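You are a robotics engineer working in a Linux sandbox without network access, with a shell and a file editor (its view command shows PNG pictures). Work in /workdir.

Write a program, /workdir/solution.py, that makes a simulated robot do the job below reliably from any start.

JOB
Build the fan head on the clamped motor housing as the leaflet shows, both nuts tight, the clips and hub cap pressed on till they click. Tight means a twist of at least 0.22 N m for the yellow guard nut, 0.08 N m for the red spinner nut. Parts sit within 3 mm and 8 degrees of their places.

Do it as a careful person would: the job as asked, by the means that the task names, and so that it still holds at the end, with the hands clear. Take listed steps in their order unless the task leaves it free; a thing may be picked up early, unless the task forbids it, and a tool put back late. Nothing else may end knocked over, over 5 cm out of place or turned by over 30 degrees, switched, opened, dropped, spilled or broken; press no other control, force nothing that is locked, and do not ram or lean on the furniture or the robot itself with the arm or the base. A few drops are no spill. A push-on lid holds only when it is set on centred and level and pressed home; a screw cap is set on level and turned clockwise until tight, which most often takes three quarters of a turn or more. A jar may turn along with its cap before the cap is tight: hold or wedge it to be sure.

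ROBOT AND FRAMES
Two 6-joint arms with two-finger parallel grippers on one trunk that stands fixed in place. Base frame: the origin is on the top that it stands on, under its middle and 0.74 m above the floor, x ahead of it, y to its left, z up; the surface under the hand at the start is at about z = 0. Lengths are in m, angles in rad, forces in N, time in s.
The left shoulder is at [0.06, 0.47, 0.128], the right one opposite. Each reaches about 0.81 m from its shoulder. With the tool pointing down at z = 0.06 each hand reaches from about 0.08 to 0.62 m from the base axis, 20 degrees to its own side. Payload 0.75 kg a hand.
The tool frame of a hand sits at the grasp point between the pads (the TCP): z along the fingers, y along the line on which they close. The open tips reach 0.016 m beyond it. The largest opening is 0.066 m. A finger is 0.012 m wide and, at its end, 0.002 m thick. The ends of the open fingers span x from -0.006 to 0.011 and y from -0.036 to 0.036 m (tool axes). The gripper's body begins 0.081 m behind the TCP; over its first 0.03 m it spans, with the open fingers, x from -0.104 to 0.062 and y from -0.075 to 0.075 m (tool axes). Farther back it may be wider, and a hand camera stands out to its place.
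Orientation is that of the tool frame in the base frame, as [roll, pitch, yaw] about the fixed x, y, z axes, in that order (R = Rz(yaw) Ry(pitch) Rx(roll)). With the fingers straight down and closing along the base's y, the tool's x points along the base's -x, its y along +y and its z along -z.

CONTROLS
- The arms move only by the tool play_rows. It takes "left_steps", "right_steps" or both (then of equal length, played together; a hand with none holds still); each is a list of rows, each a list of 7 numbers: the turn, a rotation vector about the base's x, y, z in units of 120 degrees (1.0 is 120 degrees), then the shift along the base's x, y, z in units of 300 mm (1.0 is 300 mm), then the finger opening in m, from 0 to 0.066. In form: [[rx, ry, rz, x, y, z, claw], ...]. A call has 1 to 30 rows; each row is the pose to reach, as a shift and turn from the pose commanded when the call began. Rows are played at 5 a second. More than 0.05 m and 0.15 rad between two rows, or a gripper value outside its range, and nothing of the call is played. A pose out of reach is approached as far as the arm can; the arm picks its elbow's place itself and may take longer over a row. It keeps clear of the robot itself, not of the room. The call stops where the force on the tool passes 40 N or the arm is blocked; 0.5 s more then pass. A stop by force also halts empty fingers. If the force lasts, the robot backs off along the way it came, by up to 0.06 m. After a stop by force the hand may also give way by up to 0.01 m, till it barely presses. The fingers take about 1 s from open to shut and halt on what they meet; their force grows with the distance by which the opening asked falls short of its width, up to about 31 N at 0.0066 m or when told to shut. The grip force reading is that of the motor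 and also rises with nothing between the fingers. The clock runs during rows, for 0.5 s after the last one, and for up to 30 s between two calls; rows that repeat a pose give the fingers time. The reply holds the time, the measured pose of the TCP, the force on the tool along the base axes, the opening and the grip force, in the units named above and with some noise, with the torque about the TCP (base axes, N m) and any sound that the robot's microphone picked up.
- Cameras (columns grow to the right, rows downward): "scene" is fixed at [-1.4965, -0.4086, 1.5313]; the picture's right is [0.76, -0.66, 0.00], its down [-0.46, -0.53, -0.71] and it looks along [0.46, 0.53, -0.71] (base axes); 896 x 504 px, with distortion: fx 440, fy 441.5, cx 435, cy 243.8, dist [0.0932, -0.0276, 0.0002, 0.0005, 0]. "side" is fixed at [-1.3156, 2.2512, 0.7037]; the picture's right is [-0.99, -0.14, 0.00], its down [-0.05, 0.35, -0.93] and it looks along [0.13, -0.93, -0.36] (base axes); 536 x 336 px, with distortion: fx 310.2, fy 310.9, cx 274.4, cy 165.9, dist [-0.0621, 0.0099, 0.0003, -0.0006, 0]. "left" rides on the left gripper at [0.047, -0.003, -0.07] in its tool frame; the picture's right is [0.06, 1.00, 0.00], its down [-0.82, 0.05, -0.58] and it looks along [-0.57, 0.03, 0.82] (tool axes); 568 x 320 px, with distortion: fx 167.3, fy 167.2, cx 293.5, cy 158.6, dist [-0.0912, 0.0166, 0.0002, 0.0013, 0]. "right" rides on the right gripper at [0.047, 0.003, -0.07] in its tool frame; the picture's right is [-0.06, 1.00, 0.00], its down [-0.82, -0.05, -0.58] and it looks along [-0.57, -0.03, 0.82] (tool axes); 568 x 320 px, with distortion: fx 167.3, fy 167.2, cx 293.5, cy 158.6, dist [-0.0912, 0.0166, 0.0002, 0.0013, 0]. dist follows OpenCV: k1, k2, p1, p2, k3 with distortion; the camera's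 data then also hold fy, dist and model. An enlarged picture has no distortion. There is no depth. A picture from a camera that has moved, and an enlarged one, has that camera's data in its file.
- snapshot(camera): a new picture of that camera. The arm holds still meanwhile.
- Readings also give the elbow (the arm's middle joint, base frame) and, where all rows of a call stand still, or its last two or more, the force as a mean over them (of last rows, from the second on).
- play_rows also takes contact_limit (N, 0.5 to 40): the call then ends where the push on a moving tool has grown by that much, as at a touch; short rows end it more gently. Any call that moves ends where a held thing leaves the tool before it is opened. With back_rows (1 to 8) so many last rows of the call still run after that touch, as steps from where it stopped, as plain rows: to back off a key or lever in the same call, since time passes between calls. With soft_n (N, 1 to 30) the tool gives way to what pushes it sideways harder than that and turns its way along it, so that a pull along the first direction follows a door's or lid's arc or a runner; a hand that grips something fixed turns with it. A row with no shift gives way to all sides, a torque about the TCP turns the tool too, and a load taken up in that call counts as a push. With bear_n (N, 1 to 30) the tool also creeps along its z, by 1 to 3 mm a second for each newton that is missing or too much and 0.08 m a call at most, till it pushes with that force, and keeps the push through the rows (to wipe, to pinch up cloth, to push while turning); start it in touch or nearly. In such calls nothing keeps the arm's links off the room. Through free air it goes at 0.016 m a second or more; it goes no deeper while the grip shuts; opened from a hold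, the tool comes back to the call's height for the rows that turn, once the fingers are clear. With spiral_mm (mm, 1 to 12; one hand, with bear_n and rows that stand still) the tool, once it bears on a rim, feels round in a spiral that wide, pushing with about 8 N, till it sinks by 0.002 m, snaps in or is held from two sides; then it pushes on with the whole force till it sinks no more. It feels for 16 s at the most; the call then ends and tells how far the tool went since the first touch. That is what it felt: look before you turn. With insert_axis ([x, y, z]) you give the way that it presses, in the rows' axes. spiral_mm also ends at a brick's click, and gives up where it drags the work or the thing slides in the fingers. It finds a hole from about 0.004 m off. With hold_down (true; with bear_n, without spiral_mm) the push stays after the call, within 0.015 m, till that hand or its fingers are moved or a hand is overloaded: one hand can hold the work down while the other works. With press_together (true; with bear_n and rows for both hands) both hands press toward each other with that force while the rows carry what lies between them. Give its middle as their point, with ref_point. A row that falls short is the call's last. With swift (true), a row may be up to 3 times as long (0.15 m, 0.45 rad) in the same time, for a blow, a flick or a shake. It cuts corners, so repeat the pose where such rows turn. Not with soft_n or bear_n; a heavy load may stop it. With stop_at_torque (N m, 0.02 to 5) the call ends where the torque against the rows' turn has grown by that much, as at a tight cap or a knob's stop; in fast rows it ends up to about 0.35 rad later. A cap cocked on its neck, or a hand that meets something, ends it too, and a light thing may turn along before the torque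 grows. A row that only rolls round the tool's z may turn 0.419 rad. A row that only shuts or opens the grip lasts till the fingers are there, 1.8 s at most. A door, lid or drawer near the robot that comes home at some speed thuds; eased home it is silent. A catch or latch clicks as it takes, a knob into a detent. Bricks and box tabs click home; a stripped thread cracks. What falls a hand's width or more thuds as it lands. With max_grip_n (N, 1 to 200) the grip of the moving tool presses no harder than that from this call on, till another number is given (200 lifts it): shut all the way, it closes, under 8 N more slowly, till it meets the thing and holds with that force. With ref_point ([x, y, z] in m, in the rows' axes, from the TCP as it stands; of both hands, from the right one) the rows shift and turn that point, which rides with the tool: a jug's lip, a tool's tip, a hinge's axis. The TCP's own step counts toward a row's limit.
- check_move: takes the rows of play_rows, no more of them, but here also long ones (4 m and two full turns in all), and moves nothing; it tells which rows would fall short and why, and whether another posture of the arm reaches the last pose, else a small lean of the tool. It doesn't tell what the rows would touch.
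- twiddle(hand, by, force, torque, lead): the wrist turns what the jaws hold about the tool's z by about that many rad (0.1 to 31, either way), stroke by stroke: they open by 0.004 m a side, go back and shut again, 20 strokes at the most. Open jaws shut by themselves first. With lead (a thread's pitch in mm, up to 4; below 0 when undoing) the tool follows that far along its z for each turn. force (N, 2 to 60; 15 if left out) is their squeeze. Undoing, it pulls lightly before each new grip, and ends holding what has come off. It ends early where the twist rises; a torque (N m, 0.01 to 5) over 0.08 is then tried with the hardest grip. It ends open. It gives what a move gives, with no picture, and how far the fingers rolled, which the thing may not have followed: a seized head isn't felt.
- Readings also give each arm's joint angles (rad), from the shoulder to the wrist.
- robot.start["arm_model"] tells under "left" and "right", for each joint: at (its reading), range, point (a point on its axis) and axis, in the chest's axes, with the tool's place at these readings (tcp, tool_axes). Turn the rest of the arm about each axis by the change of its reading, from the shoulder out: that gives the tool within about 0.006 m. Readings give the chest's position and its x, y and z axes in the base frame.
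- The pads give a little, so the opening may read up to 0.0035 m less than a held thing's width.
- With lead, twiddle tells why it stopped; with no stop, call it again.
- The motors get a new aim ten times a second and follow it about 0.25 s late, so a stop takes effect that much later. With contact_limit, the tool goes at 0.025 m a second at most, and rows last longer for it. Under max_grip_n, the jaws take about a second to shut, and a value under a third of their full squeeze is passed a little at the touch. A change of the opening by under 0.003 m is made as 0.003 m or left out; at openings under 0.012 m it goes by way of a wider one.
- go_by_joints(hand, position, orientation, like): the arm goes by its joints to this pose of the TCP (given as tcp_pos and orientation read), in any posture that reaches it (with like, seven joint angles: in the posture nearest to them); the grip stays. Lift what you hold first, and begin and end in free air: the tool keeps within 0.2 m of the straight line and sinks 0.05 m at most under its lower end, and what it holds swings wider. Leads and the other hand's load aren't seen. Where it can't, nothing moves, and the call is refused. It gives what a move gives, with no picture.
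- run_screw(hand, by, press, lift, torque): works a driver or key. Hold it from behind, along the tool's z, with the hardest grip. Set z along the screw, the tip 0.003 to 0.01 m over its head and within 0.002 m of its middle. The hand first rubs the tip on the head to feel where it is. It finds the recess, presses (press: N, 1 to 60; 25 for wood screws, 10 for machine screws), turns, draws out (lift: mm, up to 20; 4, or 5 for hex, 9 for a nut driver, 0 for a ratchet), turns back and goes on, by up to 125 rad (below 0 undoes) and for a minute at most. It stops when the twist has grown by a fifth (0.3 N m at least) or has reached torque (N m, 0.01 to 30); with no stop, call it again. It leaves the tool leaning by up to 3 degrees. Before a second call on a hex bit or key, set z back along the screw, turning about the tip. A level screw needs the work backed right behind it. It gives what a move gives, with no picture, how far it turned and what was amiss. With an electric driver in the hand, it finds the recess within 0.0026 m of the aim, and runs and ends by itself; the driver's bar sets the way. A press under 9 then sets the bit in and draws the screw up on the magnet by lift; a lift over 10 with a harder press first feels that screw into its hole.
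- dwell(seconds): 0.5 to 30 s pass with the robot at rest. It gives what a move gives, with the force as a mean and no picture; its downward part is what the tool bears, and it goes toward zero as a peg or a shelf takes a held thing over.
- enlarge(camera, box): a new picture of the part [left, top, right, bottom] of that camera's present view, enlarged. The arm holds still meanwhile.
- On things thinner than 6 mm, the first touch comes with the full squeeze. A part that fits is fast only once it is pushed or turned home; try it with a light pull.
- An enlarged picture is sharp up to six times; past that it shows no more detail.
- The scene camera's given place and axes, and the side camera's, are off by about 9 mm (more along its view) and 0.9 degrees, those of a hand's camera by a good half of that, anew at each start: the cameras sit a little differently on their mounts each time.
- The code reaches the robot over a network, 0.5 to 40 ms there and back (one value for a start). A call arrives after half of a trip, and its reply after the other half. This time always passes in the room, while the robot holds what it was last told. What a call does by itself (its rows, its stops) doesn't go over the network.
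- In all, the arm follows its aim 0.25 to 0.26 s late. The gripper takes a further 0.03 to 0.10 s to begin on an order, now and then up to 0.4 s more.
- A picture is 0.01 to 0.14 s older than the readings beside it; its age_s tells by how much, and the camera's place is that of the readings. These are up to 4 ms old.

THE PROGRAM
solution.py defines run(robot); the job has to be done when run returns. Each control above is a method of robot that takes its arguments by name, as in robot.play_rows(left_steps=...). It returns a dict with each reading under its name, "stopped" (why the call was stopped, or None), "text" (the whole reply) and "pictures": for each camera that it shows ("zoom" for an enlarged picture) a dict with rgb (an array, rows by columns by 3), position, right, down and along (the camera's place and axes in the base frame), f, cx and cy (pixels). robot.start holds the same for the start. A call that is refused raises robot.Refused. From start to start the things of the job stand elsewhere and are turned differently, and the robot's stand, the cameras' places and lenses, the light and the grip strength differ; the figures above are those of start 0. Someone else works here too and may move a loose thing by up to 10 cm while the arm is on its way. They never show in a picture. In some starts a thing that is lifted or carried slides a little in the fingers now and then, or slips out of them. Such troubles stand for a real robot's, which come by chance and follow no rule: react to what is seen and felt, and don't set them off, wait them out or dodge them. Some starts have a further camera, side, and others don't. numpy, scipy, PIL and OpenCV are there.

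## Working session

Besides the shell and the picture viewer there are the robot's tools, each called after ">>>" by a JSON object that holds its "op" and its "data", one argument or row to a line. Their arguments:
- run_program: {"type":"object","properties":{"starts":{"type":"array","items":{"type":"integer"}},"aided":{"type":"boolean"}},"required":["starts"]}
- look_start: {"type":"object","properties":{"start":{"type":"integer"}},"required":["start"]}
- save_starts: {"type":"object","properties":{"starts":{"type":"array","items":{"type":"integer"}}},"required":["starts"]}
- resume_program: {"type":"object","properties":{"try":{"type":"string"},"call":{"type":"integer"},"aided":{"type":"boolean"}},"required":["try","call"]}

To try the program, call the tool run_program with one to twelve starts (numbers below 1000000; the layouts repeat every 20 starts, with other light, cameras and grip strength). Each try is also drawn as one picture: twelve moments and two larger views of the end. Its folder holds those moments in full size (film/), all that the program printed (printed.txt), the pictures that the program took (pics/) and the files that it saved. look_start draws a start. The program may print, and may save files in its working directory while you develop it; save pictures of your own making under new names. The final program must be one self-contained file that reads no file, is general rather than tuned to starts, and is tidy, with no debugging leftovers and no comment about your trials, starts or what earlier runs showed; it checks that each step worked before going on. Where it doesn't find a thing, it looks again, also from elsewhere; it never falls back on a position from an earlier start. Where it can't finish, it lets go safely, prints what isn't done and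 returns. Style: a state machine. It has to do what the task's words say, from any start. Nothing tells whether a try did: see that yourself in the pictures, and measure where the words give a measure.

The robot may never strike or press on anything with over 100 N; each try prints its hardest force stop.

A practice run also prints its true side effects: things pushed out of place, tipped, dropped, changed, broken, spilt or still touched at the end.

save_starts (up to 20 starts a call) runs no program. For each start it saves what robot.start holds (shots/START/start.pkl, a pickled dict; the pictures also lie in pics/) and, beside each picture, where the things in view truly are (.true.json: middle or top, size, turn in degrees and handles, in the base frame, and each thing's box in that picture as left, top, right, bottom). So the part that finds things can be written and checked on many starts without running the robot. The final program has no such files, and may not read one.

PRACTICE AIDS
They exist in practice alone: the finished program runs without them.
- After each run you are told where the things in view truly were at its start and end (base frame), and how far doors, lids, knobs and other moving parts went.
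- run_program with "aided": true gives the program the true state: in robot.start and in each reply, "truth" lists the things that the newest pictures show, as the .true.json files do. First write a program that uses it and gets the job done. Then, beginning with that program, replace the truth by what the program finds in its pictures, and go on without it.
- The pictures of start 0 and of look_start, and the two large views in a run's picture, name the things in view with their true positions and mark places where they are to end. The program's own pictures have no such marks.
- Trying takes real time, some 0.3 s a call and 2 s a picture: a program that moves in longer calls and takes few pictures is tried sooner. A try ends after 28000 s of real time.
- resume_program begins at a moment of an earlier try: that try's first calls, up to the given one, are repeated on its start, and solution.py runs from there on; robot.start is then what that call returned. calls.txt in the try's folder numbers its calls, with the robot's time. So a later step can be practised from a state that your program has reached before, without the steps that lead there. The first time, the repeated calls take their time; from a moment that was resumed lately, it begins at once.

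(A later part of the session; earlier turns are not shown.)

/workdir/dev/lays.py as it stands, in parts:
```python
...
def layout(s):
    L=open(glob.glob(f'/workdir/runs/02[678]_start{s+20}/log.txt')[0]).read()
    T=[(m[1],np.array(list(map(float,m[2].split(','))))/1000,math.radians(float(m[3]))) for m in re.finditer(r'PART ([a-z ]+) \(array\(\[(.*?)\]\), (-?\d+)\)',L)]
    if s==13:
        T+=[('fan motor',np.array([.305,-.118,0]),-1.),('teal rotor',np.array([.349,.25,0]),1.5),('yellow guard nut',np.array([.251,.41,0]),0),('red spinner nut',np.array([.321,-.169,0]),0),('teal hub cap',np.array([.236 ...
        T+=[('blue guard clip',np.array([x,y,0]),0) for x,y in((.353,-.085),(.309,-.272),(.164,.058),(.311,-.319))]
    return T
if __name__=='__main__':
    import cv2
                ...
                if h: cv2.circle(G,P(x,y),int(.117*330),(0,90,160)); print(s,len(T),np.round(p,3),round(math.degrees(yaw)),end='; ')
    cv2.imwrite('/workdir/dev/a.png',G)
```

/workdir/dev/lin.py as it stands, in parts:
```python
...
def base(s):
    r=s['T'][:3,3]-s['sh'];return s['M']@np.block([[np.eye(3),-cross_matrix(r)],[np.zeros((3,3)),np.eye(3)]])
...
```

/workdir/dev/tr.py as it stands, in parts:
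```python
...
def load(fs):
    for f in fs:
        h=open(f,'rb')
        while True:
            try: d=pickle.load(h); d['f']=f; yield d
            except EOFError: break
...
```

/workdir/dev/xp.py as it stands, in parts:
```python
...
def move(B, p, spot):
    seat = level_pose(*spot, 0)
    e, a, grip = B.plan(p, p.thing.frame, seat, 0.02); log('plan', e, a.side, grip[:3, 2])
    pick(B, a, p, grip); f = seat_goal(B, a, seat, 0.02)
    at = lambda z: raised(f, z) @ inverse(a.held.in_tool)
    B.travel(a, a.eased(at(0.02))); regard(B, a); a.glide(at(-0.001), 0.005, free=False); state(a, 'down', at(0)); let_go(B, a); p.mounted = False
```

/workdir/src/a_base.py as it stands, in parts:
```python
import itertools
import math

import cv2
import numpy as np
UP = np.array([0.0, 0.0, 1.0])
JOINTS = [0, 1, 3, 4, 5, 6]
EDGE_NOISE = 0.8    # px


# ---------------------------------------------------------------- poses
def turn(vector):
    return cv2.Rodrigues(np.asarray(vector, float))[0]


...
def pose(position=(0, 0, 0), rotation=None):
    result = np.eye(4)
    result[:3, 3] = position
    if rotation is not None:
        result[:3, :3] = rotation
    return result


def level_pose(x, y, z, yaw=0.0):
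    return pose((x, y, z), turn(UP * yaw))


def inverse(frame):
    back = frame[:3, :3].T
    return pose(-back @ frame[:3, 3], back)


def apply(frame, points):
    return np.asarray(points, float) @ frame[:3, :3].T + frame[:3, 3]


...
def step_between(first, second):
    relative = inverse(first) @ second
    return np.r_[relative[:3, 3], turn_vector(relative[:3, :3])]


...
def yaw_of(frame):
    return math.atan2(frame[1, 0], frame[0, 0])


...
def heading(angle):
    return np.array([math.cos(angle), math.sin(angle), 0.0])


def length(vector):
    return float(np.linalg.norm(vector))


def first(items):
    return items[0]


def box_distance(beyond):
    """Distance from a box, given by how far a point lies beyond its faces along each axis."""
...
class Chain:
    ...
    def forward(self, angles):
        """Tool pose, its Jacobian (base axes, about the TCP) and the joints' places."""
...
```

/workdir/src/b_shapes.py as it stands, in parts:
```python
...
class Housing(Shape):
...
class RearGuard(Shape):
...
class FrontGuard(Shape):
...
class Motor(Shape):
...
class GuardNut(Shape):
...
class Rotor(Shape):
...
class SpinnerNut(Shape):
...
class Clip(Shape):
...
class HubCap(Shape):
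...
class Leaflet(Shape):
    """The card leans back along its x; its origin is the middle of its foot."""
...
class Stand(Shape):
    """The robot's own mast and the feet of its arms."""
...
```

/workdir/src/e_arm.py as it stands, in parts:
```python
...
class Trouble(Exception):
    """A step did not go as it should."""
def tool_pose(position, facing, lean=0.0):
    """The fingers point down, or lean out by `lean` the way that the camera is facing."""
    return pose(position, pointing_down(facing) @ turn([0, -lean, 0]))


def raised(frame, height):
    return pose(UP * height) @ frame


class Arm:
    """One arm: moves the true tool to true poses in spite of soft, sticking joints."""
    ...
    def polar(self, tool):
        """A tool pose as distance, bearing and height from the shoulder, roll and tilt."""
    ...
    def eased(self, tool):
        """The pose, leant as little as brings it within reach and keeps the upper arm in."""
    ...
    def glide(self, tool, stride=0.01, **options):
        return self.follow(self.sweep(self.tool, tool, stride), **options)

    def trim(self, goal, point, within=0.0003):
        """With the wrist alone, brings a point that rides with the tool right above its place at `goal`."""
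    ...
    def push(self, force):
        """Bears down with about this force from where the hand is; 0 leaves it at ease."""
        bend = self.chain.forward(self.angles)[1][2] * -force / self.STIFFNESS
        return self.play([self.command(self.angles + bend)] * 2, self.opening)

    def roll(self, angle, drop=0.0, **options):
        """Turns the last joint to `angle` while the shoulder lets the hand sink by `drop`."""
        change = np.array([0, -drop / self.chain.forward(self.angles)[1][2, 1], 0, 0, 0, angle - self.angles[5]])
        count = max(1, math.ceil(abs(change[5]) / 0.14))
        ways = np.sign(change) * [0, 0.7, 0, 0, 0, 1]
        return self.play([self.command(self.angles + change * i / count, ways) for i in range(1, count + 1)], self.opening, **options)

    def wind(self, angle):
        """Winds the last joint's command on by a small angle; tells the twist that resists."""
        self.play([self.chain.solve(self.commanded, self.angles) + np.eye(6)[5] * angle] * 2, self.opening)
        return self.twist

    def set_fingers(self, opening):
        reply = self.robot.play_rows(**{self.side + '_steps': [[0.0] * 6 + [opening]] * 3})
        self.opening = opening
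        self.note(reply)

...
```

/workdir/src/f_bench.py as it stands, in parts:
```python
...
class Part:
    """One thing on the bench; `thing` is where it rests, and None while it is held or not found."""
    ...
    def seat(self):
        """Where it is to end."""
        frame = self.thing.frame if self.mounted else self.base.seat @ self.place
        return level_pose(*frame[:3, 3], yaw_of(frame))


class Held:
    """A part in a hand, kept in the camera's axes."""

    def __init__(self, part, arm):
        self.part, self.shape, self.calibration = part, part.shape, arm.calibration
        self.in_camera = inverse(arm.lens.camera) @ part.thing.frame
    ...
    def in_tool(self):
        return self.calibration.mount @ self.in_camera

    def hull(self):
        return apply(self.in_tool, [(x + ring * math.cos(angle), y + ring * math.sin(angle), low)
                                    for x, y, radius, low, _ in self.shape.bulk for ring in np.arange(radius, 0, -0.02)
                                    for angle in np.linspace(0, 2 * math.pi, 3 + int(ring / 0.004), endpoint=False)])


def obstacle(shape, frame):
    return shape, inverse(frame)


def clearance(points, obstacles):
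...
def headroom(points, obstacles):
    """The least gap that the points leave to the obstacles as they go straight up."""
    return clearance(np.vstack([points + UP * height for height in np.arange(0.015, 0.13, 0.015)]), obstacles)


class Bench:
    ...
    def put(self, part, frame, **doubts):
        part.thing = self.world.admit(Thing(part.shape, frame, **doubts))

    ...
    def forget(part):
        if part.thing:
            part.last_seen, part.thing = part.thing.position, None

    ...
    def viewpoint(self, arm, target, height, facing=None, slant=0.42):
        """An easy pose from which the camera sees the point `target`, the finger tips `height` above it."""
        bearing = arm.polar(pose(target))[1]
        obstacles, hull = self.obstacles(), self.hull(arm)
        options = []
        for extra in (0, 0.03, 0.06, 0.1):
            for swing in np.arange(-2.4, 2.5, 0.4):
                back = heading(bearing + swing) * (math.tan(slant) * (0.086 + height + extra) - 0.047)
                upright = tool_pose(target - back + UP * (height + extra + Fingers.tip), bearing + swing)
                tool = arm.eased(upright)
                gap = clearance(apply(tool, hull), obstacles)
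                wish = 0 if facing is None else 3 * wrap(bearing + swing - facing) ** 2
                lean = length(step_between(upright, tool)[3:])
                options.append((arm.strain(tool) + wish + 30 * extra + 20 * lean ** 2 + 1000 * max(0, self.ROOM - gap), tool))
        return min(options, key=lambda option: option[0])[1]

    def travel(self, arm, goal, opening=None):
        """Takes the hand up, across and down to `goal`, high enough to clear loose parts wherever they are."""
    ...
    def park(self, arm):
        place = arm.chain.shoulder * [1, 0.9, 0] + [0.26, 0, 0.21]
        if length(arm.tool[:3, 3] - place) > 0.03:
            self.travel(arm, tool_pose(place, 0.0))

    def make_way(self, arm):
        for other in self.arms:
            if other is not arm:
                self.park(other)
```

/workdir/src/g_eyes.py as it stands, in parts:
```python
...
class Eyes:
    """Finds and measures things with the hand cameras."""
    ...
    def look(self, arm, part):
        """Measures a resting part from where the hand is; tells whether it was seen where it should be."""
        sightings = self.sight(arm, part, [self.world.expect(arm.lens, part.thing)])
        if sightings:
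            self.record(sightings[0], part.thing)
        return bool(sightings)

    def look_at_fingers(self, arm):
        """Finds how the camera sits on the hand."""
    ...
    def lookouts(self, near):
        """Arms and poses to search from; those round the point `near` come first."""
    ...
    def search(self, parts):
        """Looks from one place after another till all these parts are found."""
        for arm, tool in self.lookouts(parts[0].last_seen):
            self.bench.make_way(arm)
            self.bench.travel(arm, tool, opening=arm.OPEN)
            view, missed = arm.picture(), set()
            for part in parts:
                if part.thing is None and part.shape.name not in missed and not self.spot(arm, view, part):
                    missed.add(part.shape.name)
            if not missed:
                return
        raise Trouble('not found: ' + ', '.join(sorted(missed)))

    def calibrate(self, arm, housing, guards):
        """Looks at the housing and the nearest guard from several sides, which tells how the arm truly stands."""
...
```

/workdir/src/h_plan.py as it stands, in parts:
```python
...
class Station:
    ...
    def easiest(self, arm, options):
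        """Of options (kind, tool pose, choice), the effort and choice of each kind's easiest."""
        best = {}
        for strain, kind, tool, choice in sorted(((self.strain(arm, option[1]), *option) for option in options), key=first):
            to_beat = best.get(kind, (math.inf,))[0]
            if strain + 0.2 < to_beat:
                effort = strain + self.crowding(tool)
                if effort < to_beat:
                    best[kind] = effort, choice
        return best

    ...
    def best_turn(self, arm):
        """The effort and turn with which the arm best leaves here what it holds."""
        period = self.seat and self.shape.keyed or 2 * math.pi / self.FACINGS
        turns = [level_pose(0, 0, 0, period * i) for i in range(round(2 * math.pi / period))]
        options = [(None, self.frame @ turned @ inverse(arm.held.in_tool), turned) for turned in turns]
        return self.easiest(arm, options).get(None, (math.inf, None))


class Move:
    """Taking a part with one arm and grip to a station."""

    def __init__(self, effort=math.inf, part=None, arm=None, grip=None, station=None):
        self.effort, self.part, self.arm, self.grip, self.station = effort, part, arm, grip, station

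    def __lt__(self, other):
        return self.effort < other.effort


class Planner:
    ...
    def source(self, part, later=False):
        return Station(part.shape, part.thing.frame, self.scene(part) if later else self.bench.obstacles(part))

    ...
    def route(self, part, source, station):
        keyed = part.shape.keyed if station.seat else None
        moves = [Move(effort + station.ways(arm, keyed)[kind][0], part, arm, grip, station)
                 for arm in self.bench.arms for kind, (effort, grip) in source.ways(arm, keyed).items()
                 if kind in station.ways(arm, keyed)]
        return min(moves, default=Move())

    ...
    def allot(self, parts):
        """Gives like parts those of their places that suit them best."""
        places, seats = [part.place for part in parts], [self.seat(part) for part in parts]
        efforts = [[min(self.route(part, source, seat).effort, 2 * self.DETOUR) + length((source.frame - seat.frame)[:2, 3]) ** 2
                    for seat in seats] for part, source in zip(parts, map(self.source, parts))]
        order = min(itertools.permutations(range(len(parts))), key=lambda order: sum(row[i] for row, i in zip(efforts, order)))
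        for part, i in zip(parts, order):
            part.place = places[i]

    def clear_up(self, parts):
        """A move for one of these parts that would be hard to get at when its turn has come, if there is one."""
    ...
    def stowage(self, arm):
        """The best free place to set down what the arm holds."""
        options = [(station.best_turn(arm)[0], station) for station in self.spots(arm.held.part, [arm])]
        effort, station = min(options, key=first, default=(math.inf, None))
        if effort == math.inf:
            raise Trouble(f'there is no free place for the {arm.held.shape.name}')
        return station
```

```bash
cd /workdir && python3 - <<'E'
def sub(f,a,b):
    s=open(f).read(); assert s.count(a)==1,(f,a,s.count(a)); open(f,'w').write(s.replace(a,b))
sub('src/a_base.py',"""def first(items):
    return items[0]


""","")
sub('src/a_base.py',"import math\n","import math\nimport operator\n")
sub('src/a_base.py',"EDGE_NOISE = 0.8    # px\n","EDGE_NOISE = 0.8    # px\nRATING = operator.itemgetter(0)\n")
s=open('src/h_plan.py').read().replace('key=first','key=RATING');open('src/h_plan.py','w').write(s)
sub('src/f_bench.py',"key=lambda option: option[0]","key=RATING")
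sub('src/f_bench.py',"""    def hull(self):
        return apply(self.in_tool""","""    def fills(self, width):
        \"\"\"Whether the part may be what keeps the fingers this far apart.\"\"\"
        return -0.003 < width - self.shape.hold.width < 0.003

    def hull(self):
        return apply(self.in_tool""")
E
cat > src/i_job.py <<'E'

# ---------------------------------------------------------------- the job

class Job:
    """The state machine: each state is a method that does one step, checks it and returns the next state."""
    ATTEMPTS = 8        # troubles and detours allowed for one part
    STROKE = 2.6        # the wrist rolls from minus this to plus this

    def __init__(self, robot):
        self.leaflet, self.housing = Part(Leaflet()), Part(Housing())
        motor, self.rear = Part(Motor(), 1, self.housing), Part(RearGuard(), 2, self.housing)
        rotor, self.front = Part(Rotor(), 4, motor), Part(FrontGuard(), 6, self.rear)
        pins = [heading((quarter + 0.5) * math.pi / 2)[:2] * RearGuard.pin_ring for quarter in range(4)]
        self.parts = [motor, self.rear, Part(GuardNut(), 3, self.housing), rotor, Part(SpinnerNut(), 5, rotor), self.front,
                      *(Part(Clip(), 7, self.rear, pin) for pin in pins), Part(HubCap(), 8, self.front)]
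        self.landmarks = [self.housing, self.rear, rotor, self.front]
        self.bench = Bench(robot, [self.leaflet, self.housing, *self.parts])
        self.eyes, self.planner = Eyes(self.bench), Planner(self.bench)
        self.uncalibrated = list(self.bench.arms)
        self.move, self.turned, self.fastened = None, np.eye(4), False
        self.attempts = 0

    def run(self):
        state = self.survey
        while state:
            try:
                state = state()
            except Trouble as trouble:
                print(f'{state.__name__}: {trouble}')
                self.attempts += 1
                state = self.recover if self.attempts <= self.ATTEMPTS else self.finish

    # ------------------------------------------------------------ what the states share

    @property
    def arm(self):
        return self.move.arm

    @property
    def part(self):
        return self.move.part

    @property
    def target(self):
        return (self.part.seat if self.move.station.seat else self.move.station.frame) @ self.turned

    @property
    def height(self):
        """How far the held part is above its target."""
        return (self.arm.tool @ self.arm.held.in_tool)[2, 3] - self.target[2, 3]

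    def aim(self, height):
        """The pose of the tool that holds the part at this height above its target."""
        return raised(self.target, height) @ inverse(self.arm.held.in_tool)

    def check_hold(self, fresh=False):
        if not self.arm.held.fills(self.arm.width):
            raise Trouble(f'the {self.part.shape.name} is not in the fingers')
        return self.eyes.regard(self.arm, fresh)

    def take_bearings(self):
        """Measures the newest large thing of the fan from where the hand is."""
        self.eyes.look(self.arm, [part for part in self.landmarks if part.mounted][-1])

    # ------------------------------------------------------------ finding and choosing

    def survey(self):
        """Finds the large things and calibrates both arms on them."""
        for arm in self.uncalibrated:
            self.eyes.look_at_fingers(arm)
        self.eyes.search([self.leaflet, self.housing, self.front, self.rear])
        for arm in sorted(self.uncalibrated, key=lambda arm: abs(arm.tool[1, 3])):
            if not self.eyes.calibrate(arm, self.housing, [self.front, self.rear]):
                self.bench.forget(self.front)
                self.bench.forget(self.rear)
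                raise Trouble(f'the {arm.side} camera did not see the housing and a guard well')
            self.uncalibrated.remove(arm)
        return self.choose

    def choose(self):
        left = [part for part in self.parts if not part.mounted]
        if not left:
            return self.finish
        self.eyes.search(sorted(left, key=lambda part: -part.shape.size))
        due = [part for part in left if part.step == left[0].step]
        self.planner.allot(due)
        later = [part for part in left if part.step > self.rear.step and part is not self.front]
        self.move = (due[0] is self.rear and self.planner.clear_up(later)) or min(map(self.planner.plan, due))
        if self.move.part is None:
            self.bench.forget(due[0])
            raise Trouble(f'no hand can take the {due[0].shape.name} to its seat')
        return self.approach

    # ------------------------------------------------------------ picking up

    def approach(self):
        """Comes down to just above the part, and makes sure on the way that it is still there."""
        arm, part, shape = self.arm, self.part, self.part.shape
        proud = shape.top - shape.hold.floor
        self.bench.make_way(arm)
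        self.bench.travel(arm, arm.eased(raised(part.thing.frame @ self.move.grip, 0.035 + max(proud, 0.4 * shape.size))), shape.hold.opening)
        if self.eyes.look(arm, part):
            arm.glide(raised(part.thing.frame @ self.move.grip, min(proud, 0.012) + 0.006))
            if self.eyes.look(arm, part):
                return self.grasp
        self.bench.forget(part)
        raise Trouble(f'the {shape.name} is not where it was')

    def grasp(self):
        arm, part = self.arm, self.part
        for _ in range(2):
            goal = part.thing.frame @ self.move.grip
            arm.glide(goal, 0.005)
            miss = arm.tool[:3, 3] - goal[:3, 3]
            if length(miss) < 0.0018:
                break
        if length(miss) > 0.0035:
            self.bench.forget(part)
            raise Trouble(f'the fingers did not get down to the {part.shape.name}')
        arm.set_fingers(0.0)
        lodged = part.lodged
        arm.held = Held(part, arm)
        self.bench.forget(part)
        self.check_hold(fresh=True)
        if lodged and self.move.station.seat and (part.shape.fit.thread or part.shape.fit.snaps):
            return self.fasten
        return self.lift

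    def lift(self):
        """Lifts the part, sideways out from under the fan if need be."""
        arm, hold = self.arm, self.part.shape.hold
        hull, obstacles = self.bench.hull(arm), self.move.source.obstacles
        away = (arm.tool[:3, 3] - self.housing.thing.position) * [1, 1, 0]
        outs = [pose(away / length(away) * shift) @ raised(arm.tool, 0.012) for shift in (0, 0.02, 0.04, 0.06)]
        out = max(outs, key=lambda tool: min(0.01, headroom(apply(tool, hull), obstacles)))
        if out is not outs[0] and arm.tool[2, 3] < self.rear.seat[2, 3]:
            arm.glide(outs[0])
            arm.glide(out)
        arm.glide(arm.eased(raised(arm.tool, 0.02 + 0.45 * hold.out)))
        self.check_hold()
        return self.carry

    # ------------------------------------------------------------ putting in place

    def carry(self):
        arm, station = self.arm, self.move.station
        effort, self.turned = station.best_turn(arm)
        if effort == math.inf:
            self.turned = np.eye(4)
            raise Trouble(f'the {self.part.shape.name} cannot be put in place as it is held')
        self.bench.travel(arm, arm.eased(self.aim(station.rise + 0.012)))
        self.check_hold()
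        self.fastened = False
        return self.insert if station.seat else self.set_down

    def set_down(self):
        self.attempts += 1
        self.arm.glide(self.aim(0.004), 0.005)
        self.arm.glide(self.aim(-0.001), 0.002, free=False)
        return self.release

    def insert(self):
        """Lines the part up over its mate and lowers it; where it sits up on a rim, tries again a little aside."""
        arm, fit = self.arm, self.part.shape.fit
        for aside in [np.zeros(3)] * 2 + [heading(angle) * 0.0012 for angle in (0, 3.14, 1.57, 4.71)]:
            def aim(height):
                return pose(aside) @ self.aim(height)
            height = fit.mouth + 0.003
            arm.glide(aim(height))
            self.check_hold()
            self.take_bearings()
            if length(step_between(aim(height), arm.tool) * [1, 1, 1, 0.1, 0.1, 0.1]) > 0.0025:
                arm.glide(aim(height), 0.003)
            arm.trim(aim(height), arm.held.in_tool[:3, 3], 0.0005)
            while height > fit.rest - 0.002 and self.height < height + 0.0045:
                height = max(height - 0.008, fit.rest - 0.002)
                arm.glide(aim(height), 0.004, free=False)
            if self.height < fit.rest + 0.002 + 0.001 * fit.snaps:
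                return self.fasten
        raise Trouble(f'the {self.part.shape.name} does not go on')

    def fasten(self):
        fit = self.part.shape.fit
        self.fastened = not (fit.thread or fit.snaps)
        return self.screw if fit.thread else self.press if fit.snaps else self.release

    def press(self):
        """Bears down on the part, harder and harder, till it clicks."""
        arm = self.arm
        arm.heard = ''
        for force in range(8, 33, 4):
            if not arm.push(force) or 'snap' in arm.heard:
                break
        arm.push(0)
        self.fastened = 'snap' in arm.heard
        return self.release

    def screw(self):
        """Runs the nut down stroke by stroke, with a new grip for each, and tightens it."""
        arm, shape = self.arm, self.part.shape
        thread, height = shape.fit.thread, min(self.height, shape.fit.rest)
        grip_height = -(inverse(arm.held.in_tool)[2, 3])
        sense = -np.sign(arm.chain.forward(arm.angles)[1][5, 5])
        for _ in range(math.ceil(shape.fit.rest / thread.pitch * math.pi / self.STROKE) + 4):
            start = arm.angles[5]
            ran_free = arm.roll(sense * self.STROKE, thread.pitch * abs(sense * self.STROKE - start) / (2 * math.pi), stop_at_torque=thread.snug)
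            height = max(0.0, height - thread.pitch * abs(arm.angles[5] - start) / (2 * math.pi))
            if not ran_free and self.tighten(sense):
                self.fastened = True
                break
            arm.push(0)
            arm.set_fingers(shape.hold.opening)
            arm.track([np.r_[arm.angles[:5], angle] for angle in np.linspace(arm.angles[5], -sense * self.STROKE, 40)[1:]])
            goal = tool_pose(self.target[:3, 3] + UP * (height - grip_height), yaw_of(arm.tool) + math.pi)
            if length(goal[:3, 3] - arm.tool[:3, 3]) > 0.001:
                arm.glide(goal)
            arm.set_fingers(0.0)
            if not arm.held.fills(arm.width):
                raise Trouble(f'the {shape.name} is not in the fingers')
        arm.push(0)
        return self.release

    def tighten(self, sense):
        """Winds the wrist on in small steps; tells whether the twist rose as high as it has to."""
        arm, thread = self.arm, self.part.shape.fit.thread
        arm.push(0)
        twists = [0.0]
        while len(twists) < 14 and np.mean(twists[-2:]) < thread.aim and abs(arm.angles[5]) < self.STROKE + 0.15:
            twists.append(arm.wind(sense * 0.02))
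        return max(np.convolve(twists, [0.5, 0.5])) > thread.enough

    def release(self):
        arm, part, shape = self.arm, self.part, self.part.shape
        frame = arm.tool @ arm.held.in_tool
        arm.set_fingers(min(shape.hold.width + 0.008, arm.OPEN))
        arm.held = None
        if self.move.station.seat:
            anchor = inverse(part.base.thing.frame) @ level_pose(*self.target[:2, 3], frame[2, 3], yaw_of(frame))
            self.bench.put(part, anchor, base=part.base.thing, shift=0.0007, rise=0.002, tilt=0.02, spin=0.04)
        else:
            self.bench.put(part, level_pose(*frame[:2, 3], 0.0, yaw_of(frame)), shift=0.002, spin=0.04)
        arm.glide(arm.eased(raised(arm.tool, max(shape.top - shape.hold.floor, 0.3 * shape.size) + 0.012)))
        return self.verify

    def verify(self):
        """Looks whether the part has stayed where it was left, and whether that is its place."""
        part = self.part
        if not self.eyes.look(self.arm, part):
            self.bench.forget(part)
            raise Trouble(f'the {part.shape.name} is not where it was left')
        if self.move.station.seat:
            miss = step_between(part.seat, part.thing.frame)
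            if not self.fastened or length(miss[:2]) > 0.0025 or abs(miss[2]) > 0.002 or length(miss[3:5]) > 0.07:
                raise Trouble(f'the {part.shape.name} is not home')
            part.mounted, self.attempts = True, 0
        return self.choose

    # ------------------------------------------------------------ when something is amiss, and at the end

    def recover(self):
        """Sets down what is still held, to grip it anew, or else takes the open hand up and away."""
        if self.move is None:
            return self.survey if self.uncalibrated else self.choose
        arm = self.arm
        arm.push(0)
        if arm.held and arm.held.fills(arm.width):
            self.move.station = self.planner.stowage(arm)
            return self.carry
        if arm.held:
            self.part.last_seen, arm.held = arm.tool[:3, 3], None
        arm.set_fingers(max(arm.opening, self.part.shape.hold.opening))
        arm.glide(arm.eased(raised(arm.tool, 0.04)))
        self.move = None
        return self.choose

    def finish(self):
        for arm in self.bench.arms:
            try:
                self.bench.park(arm)
            except Trouble as trouble:
                print(trouble)
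        left = [part.shape.name for part in self.parts if not part.mounted]
        print('Not mounted: ' + ', '.join(left) if left else 'The fan head is built.')


def run(robot):
    Job(robot).run()
E
python3 - <<'E'
def sub(f,a,b):
    s=open(f).read(); assert s.count(a)==1,(f,a,s.count(a)); open(f,'w').write(s.replace(a,b))
sub('/workdir/src/h_plan.py',"""    def __init__(self, effort=math.inf, part=None, arm=None, grip=None, station=None):
        self.effort, self.part, self.arm, self.grip, self.station = effort, part, arm, grip, station
""","""    def __init__(self, effort=math.inf, part=None, arm=None, grip=None, source=None, station=None):
        self.effort, self.part, self.arm, self.grip, self.source, self.station = effort, part, arm, grip, source, station
""")
sub('/workdir/src/h_plan.py',"part, arm, grip, station)\n                 for","part, arm, grip, source, station)\n                 for")
sub('/workdir/src/h_plan.py',"Taking a part with one arm and grip to a station.","Taking a part with one arm and grip from one station to another.")
sub('/workdir/src/h_plan.py',"""        places, seats = [part.place""","""        if len(parts) < 2 or any(part.lodged for part in parts):
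            return
        places, seats = [part.place""")
sub('/workdir/src/f_bench.py',"""        return level_pose(*frame[:3, 3], yaw_of(frame))
""","""        return level_pose(*frame[:3, 3], yaw_of(frame))

    @property
    def lodged(self):
        \"\"\"Whether it sits on its mate, home or not.\"\"\"
        offset = self.thing.position - self.seat[:3, 3]
        return length(offset[:2]) < 0.003 and -0.003 < offset[2] < self.shape.fit.mouth
""")
sub('/workdir/src/g_eyes.py',"""        for arm, tool in self.lookouts(parts[0].last_seen):
""","""        parts = [part for part in parts if part.thing is None]
        if not parts:
            return
        for arm, tool in self.lookouts(parts[0].last_seen):
""")
E
cat > dev/sim.py <<'E'
"""ideal offline run of the state machine: geometry only"""
import sys,glob,pickle,time,math;sys.path.insert(0,'/workdir/dev')
for _f in sorted(glob.glob('/workdir/src/*.py')): exec(compile(open(_f).read(),_f,'exec'),globals())
from lays import layout
class R: pass
def simulate(s,seed=None,verbose=False):
    robot=R();robot.start=pickle.load(open(f'/workdir/shots/{s}/start.pkl','rb'));J=Job(robot);B=J.bench
    T=layout(s);rng=np.random.default_rng(seed);true={};out=[];low=[1,None]
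    for p in B.parts:
        i=[k for k,t in enumerate(T) if t[0]==p.shape.name][0];_,pos,yaw=T.pop(i);true[p]=level_pose(pos[0],pos[1],0,yaw)
    def free(p,f):
        ring=np.array([heading(a)*p.shape.size*r+UP*.005 for a in np.arange(0,6.28,.3) for r in(0,.5,1)])
        return clearance(apply(f,ring),[obstacle(Stand(),np.eye(4))]+[obstacle(q.shape,true[q]) for q in true if q is not p])>.01
    for p in J.parts:
        dup=p.shape.name.endswith('clip') and not free(p,true[p])
        if dup or (seed is not None and rng.random()<.3):
            for k in range(200):
                f=level_pose(*(true[p][:2,3]+rng.uniform(-.07,.07,2)),0,rng.uniform(-3,3))
                if free(p,f): true[p]=f;break
    state=['']
    def track(a,path,opening=None,free=True):
        if opening is not None and not a.held: a.width=opening
        for q in path:
            lim=a.chain.limits
            if (q<lim[:,0]+.02).any() or (q>lim[:,1]-.02).any(): out.append('LIMIT%s:%s'%(np.flatnonzero((q<lim[:,0]+.02)|(q>lim[:,1]-.02)),state[0]));break
        if sys._getframe(2).f_code.co_name=='travel' or state[0] in('lift','approach'):
            obs=[obstacle(Stand(),np.eye(4))]+[obstacle(p.shape,p.thing.frame if p.thing else true[p]) for p in B.parts if not(J.move and J.move.part is p and state[0]!='choose')]
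            for q in path[1:]:
                g=clearance(apply(a.calibration.tool(q),B.hull(a)),obs)
                if g<low[0]: low[:]=g,(state[0],J.move and J.move.part.shape.name.split()[-1])
        a.angles=path[-1];a.lens.angles=a.angles;return True
    def fingers(a,o): a.opening=o;a.width=o or J.part.shape.hold.width
    def search(e,parts):
        miss=[p for p in parts if p.thing is None]
        if miss:
            for arm,tool in list(e.lookouts(miss[0].last_seen))[:8 if seed is None else 1]:
                B.make_way(arm);B.travel(arm,tool,opening=arm.OPEN)
                for p in miss:
                    if p.thing is None: B.put(p,true[p])
    def regard(e,a,fresh=False):
        if state[0]=='lift' and a.held.shape.hold.out:
            h=a.held;sg=np.sign(h.in_tool[1,3]);h.in_camera=inverse(a.calibration.mount)@pose((0,0,.012))@pose(rotation=turn([sg*.22,0,0]))@pose((0,0,-.012))@h.in_tool
        return True
    def done(j): j.fastened=True;j.arm.glide(j.aim(0));return j.release
    Arm.track=track;Arm.set_fingers=fingers;Arm.push=lambda a,f:True;Eyes.look=lambda e,a,p:True;Eyes.look_at_fingers=lambda e,a:True;Eyes.search=search;Eyes.regard=regard;Job.screw=Job.press=done
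    st=J.survey;t=time.process_time();slow=0
    while st:
        state[0]=st.__name__;t1=time.process_time()
        try:
            st=st()
            if state[0]=='choose' and J.move and st==J.approach:
                m=J.move;n=m.part.shape.name.split();out.append('%s%s%s%.0f%s'%(n[-1][:3],n[0][0] if n[-1] in('nut','guard') else '',m.arm.side[0].upper(),m.effort,'' if m.station.seat else '>(%.0f,%.0f)'%tuple(m.station.frame[:2,3]*100)))
            if state[0]=='release': true[J.part]=J.part.thing.frame
        except Trouble as e:
            out.append('TROUBLE[%s: %s]'%(state[0],e))
            if verbose: raise
            J.attempts+=1
            if J.attempts>2: break
            st=J.recover
        slow=max(slow,time.process_time()-t1)
    print(s,' '.join(out),'| gap %.0f'%(low[0]*1e3),low[1],'cpu %.0f/%.0f'%(time.process_time()-t,slow),flush=True)
    return J
if __name__=='__main__':
    import io,contextlib
    seed=int(sys.argv[2]) if len(sys.argv)>2 else None
    for s in eval(sys.argv[1]): simulate(s,seed and seed*100+s)
E
(python3 dev/sim.py "range(0,10)" > dev/o1.txt 2>&1 & python3 dev/sim.py "range(10,20)" > dev/o2.txt 2>&1; wait); cat dev/o1.txt dev/o2.txt | grep -v "is built" | cut -c1-420
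```

```text
0 motR2 nutrR6>(34,-32) cliR6>(34,-24) guagL0 nutyL0 rotL1 nutrR1 guawR1 cliR1 cliR2 cliR2 cliR4 capR0 | gap 0 ('lift', 'guard') cpu 37/8
1 motR2 nutrR7>(10,-12) guagL0 nutyL7>(38,28) nutyL1 rotL1 nutrR2 guawR0 cliR1 cliR2 cliR3 cliR5 capR2 | gap 5 ('lift', 'guard') cpu 29/6
2 motR3 nutrL7>(14,-0) cliR10>(42,-28) cliL6>(14,12) guagL0 nutyL5>(10,-8) nutyR1 rotL2 nutrR2 guawR1 TROUBLE[verify: the white front guard is not home] guawR1 TROUBLE[verify: the white front guard is not home] guawR1 TROUBLE[verify: the white front guard is not home] | gap -5 ('lift', 'guard') cpu 30/7
3 motL2 cliR6>(38,-28) guagL0 nutyL0 rotL1 nutrL7>(38,28) nutrL1 guawR1 cliR1 cliR2 cliR6 cliR8 capR1 | gap 8 ('lift', 'guard') cpu 79/17
4 motR3 cliR7>(10,12) cliL6>(42,28) guagL0 nutyL0 rotL1 nutrR6>(14,-4) nutrL2 guawR1 cliR1 cliL2 cliL2 cliR2 capR1 | gap 11 ('carry', 'clip') cpu 47/9
5 motL2 cliL6>(38,28) guagL0 nutyL0 rotL1 nutrL8>(42,36) nutrL1 guawR1 TROUBLE[verify: the white front guard is not home] guawL0 cliR1 cliL2 cliR2 cliR5 capR0 | gap -5 ('lift', 'guard') cpu 35/7
6 motL2 cliL6>(38,28) cliL6>(38,36) guagL0 nutyL0 rotL1 nutrR6>(10,-8) nutrL1 guawR1 cliL1 cliR2 cliL2 cliR3 capR2 | gap 5 ('lift', 'guard') cpu 41/10
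7 motL3 cliR8>(42,-24) guagL0 nutyL1 rotL1 nutrR2 guawR1 cliR1 cliR2 cliR2 cliR5 capR0 | gap 11 ('carry', 'clip') cpu 26/5
8 motL3 guagL0 nutyL5>(14,-0) nutyR1 rotL2 nutrR2 guawR1 TROUBLE[verify: the white front guard is not home] guawR1 TROUBLE[verify: the white front guard is not home] guawR1 TROUBLE[verify: the white front guard is not home] | gap -5 ('lift', 'guard') cpu 12/4
9 motL2 cliR7>(38,-24) cliR7>(42,-16) guagL0 TROUBLE[carry: the left arm has no free way] | gap 12 ('lift', 'motor') cpu 19/7
10 motL4 cliL6>(42,36) guagL0 nutyL0 rotL1 nutrL2 guawR1 cliR1 cliL2 cliR2 cliR6 capR1 | gap 11 ('lift', 'nut') cpu 48/10
11 motR3 cliL6>(14,-0) guagL0 nutyL5>(10,-8) nutyR1 rotL2 nutrL12>(14,-16) nutrR2 guawR0 TROUBLE[verify: the white front guard is not home] guawR0 TROUBLE[verify: the white front guard is not home] guawR0 TROUBLE[verify: the white front guard is not home] | gap -5 ('lift', 'guard') cpu 23/6
12 motR2 guagL0 nutyL1 rotL1 nutrL3 guawR1 cliR1 cliR2 cliL4 cliL4 capR0 | gap 5 ('lift', 'guard') cpu 26/6
13 TROUBLE[survey: the right arm has no free way] TROUBLE[survey: the right arm has no free way] TROUBLE[survey: the right arm has no free way] | gap 25 ('survey', None) cpu 1/0
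14 motL5 TROUBLE[verify: the fan motor is not home] motR2 nutyL6>(14,-8) guagL0 nutyR1 rotL2 nutrR2 guawR1 TROUBLE[verify: the white front guard is not home] guawR1 TROUBLE[verify: the white front guard is not home] guawR1 TROUBLE[verify: the white front guard is not home] | gap -16 ('lift', 'motor') cpu 14/4
15 motL3 cliL7>(10,12) guagL0 nutyL0 rotL1 nutrR6>(10,-8) nutrL1 guawR1 cliR1 cliL2 cliR3 cliL4 capR1 | gap 11 ('carry', 'clip') cpu 46/10
16 motL2 cliL7>(38,36) cliL7>(10,12) guagL0 nutyL0 rotL1 nutrR4 guawR0 cliL2 cliL2 cliR2 cliR3 capR0 | gap 6 ('lift', 'nut') cpu 41/8
17 motR2 guagL0 nutyL5>(10,8) nutyR0 rotL2 nutrR2 guawR1 cliR2 cliR2 cliR2 cliR3 capR1 | gap 9 ('lift', 'clip') cpu 32/5
18 motL2 cliL6>(10,12) cliR8>(42,-36) guagL0 nutyL0 rotL1 nutrR6>(10,-8) nutrL1 guawR2 cliR1 cliL2 cliR2 cliR6>(14,-8) cliL2 capR1 | gap 11 ('carry', 'clip') cpu 76/11
19 motR3 cliR6>(42,-36) guagL0 nutyL0 rotL1 nutrR7>(10,12) nutrL1 guawR1 cliR1 cliR2 cliL2 cliL4 capR1 | gap 11 ('carry', 'clip') cpu 41/8
```

```bash
cd /workdir && python3 - <<'E'
def sub(f,a,b):
    s=open(f).read(); assert s.count(a)==1,(f,a,s.count(a)); open(f,'w').write(s.replace(a,b))
sub('dev/sim.py',"Job.screw=Job.press=done","Job.fasten=done")
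sub('src/i_job.py',"""            miss = step_between(part.seat, part.thing.frame)
            if not self.fastened or length(miss[:2]) > 0.0025 or abs(miss[2]) > 0.002 or length(miss[3:5]) > 0.07:
""","""            miss, lean = part.thing.position - part.seat[:3, 3], length(part.thing.frame[:2, 2])
            if not self.fastened or length(miss[:2]) > 0.0025 or abs(miss[2]) > 0.002 or lean > 0.07:
""")
E
cat > dev/t.py <<'E'
import sys;sys.path.insert(0,'dev')
import sim,traceback,numpy as np,cProfile,pstats
np.set_printoptions(precision=3,suppress=True,linewidth=200)
for s in (9,13):
    try: sim.simulate(s,verbose=True)
    except Exception as e:
        tb=e.__traceback__
        while tb.tb_next: tb=tb.tb_next
        L=tb.tb_frame.f_locals;a=L['arm']
        print(s,e,'start',L['start'][:3,3],a.polar(L['start']),'goal',L['goal'][:3,3],a.polar(L['goal']),L['best'][0]);print(np.array(L['gaps']),L['pull'],L['height'])
cProfile.run('sim.simulate(3)','/tmp/p');pstats.Stats('/tmp/p').sort_stats('cumtime').print_stats(22)
E
python3 dev/t.py | cut -c1-170 | grep -v '^$'
```

```text
9 the left arm has no free way start [-0.047  0.162  0.099] [ 0.326 -1.905  0.099  0.352  0.     0.   ] goal [ 0.163 -0.024  0.178] [ 0.505 -1.366  0.178 -0.205  0.215 -0
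[ 0.029  0.06   0.07   0.069  0.058  0.011 -0.023 -0.007  0.025] 0.12 0.35897996901871554
13 the right arm has no free way start [-0.021 -0.243  0.191] [ 0.241  1.912  0.191 -0.975 -0.     0.45 ] goal [ 0.127 -0.025  0.179] [ 0.451  1.422  0.179 -1.293  0.    
[ 0.052  0.079  0.083  0.092  0.1    0.1    0.1    0.043 -0.002  0.026] 0.12 0.3588499999999999
The fan head is built.
3 motL2 cliR6>(38,-28) guagL0 nutyL0 rotL1 nutrL8>(38,28) nutrL1 guawR1 cliR2 cliR2 cliR6 cliR8>(10,-8) cliL2 capR1 | gap 8 ('lift', 'guard') cpu 106/22
Thu Dec 31 20:21:29 2026    /tmp/p
         40394332 function calls (39664995 primitive calls) in 113.711 seconds
   Ordered by: cumulative time
   List reduced from 361 to 22 due to restriction <22>
   ncalls  tottime  percall  cumtime  percall filename:lineno(function)
        1    0.000    0.000  113.711  113.711 {built-in method builtins.exec}
        1    0.000    0.000  113.711  113.711 <string>:1(<module>)
        1    0.002    0.002  113.711  113.711 /workdir/dev/sim.py:6(simulate)
       15    0.000    0.000  102.719    6.848 /workdir/src/i_job.py:80(choose)
     4105    0.158    0.000   99.826    0.024 /workdir/src/h_plan.py:52(ways)
      323    0.139    0.000   98.768    0.306 /workdir/src/h_plan.py:41(easiest)
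    35532    5.192    0.000   95.609    0.003 /workdir/src/f_bench.py:51(clearance)
660150/168245    0.161    0.000   93.356    0.001 {built-in method builtins.min}
      192    0.006    0.000   88.062    0.459 /workdir/src/h_plan.py:96(route)
    21302    0.392    0.000   88.036    0.004 /workdir/src/h_plan.py:34(crowding)
       19    0.000    0.000   86.918    4.575 /workdir/src/h_plan.py:128(plan)
        9    0.002    0.000   81.400    9.044 /workdir/src/h_plan.py:115(detour)
   327175   13.684    0.000   69.583    0.000 /workdir/src/b_shapes.py:141(distance)
  1127931    7.021    0.000   63.878    0.000 /workdir/src/a_base.py:83(box_distance)
  3063463   51.897    0.000   51.897    0.000 {method 'reduce' of 'numpy.ufunc' objects}
     5336    0.203    0.000   43.138    0.008 /workdir/src/f_bench.py:62(headroom)
  1169354    0.544    0.000   35.760    0.000 {method 'max' of 'numpy.ndarray' objects}
    44009    0.437    0.000   12.754    0.000 /workdir/src/b_shapes.py:162(distance)
        2    0.000    0.000   11.680    5.840 /workdir/src/h_plan.py:145(clear_up)
270662/35531    0.149    0.000   10.578    0.000 {built-in method builtins.sorted}
```

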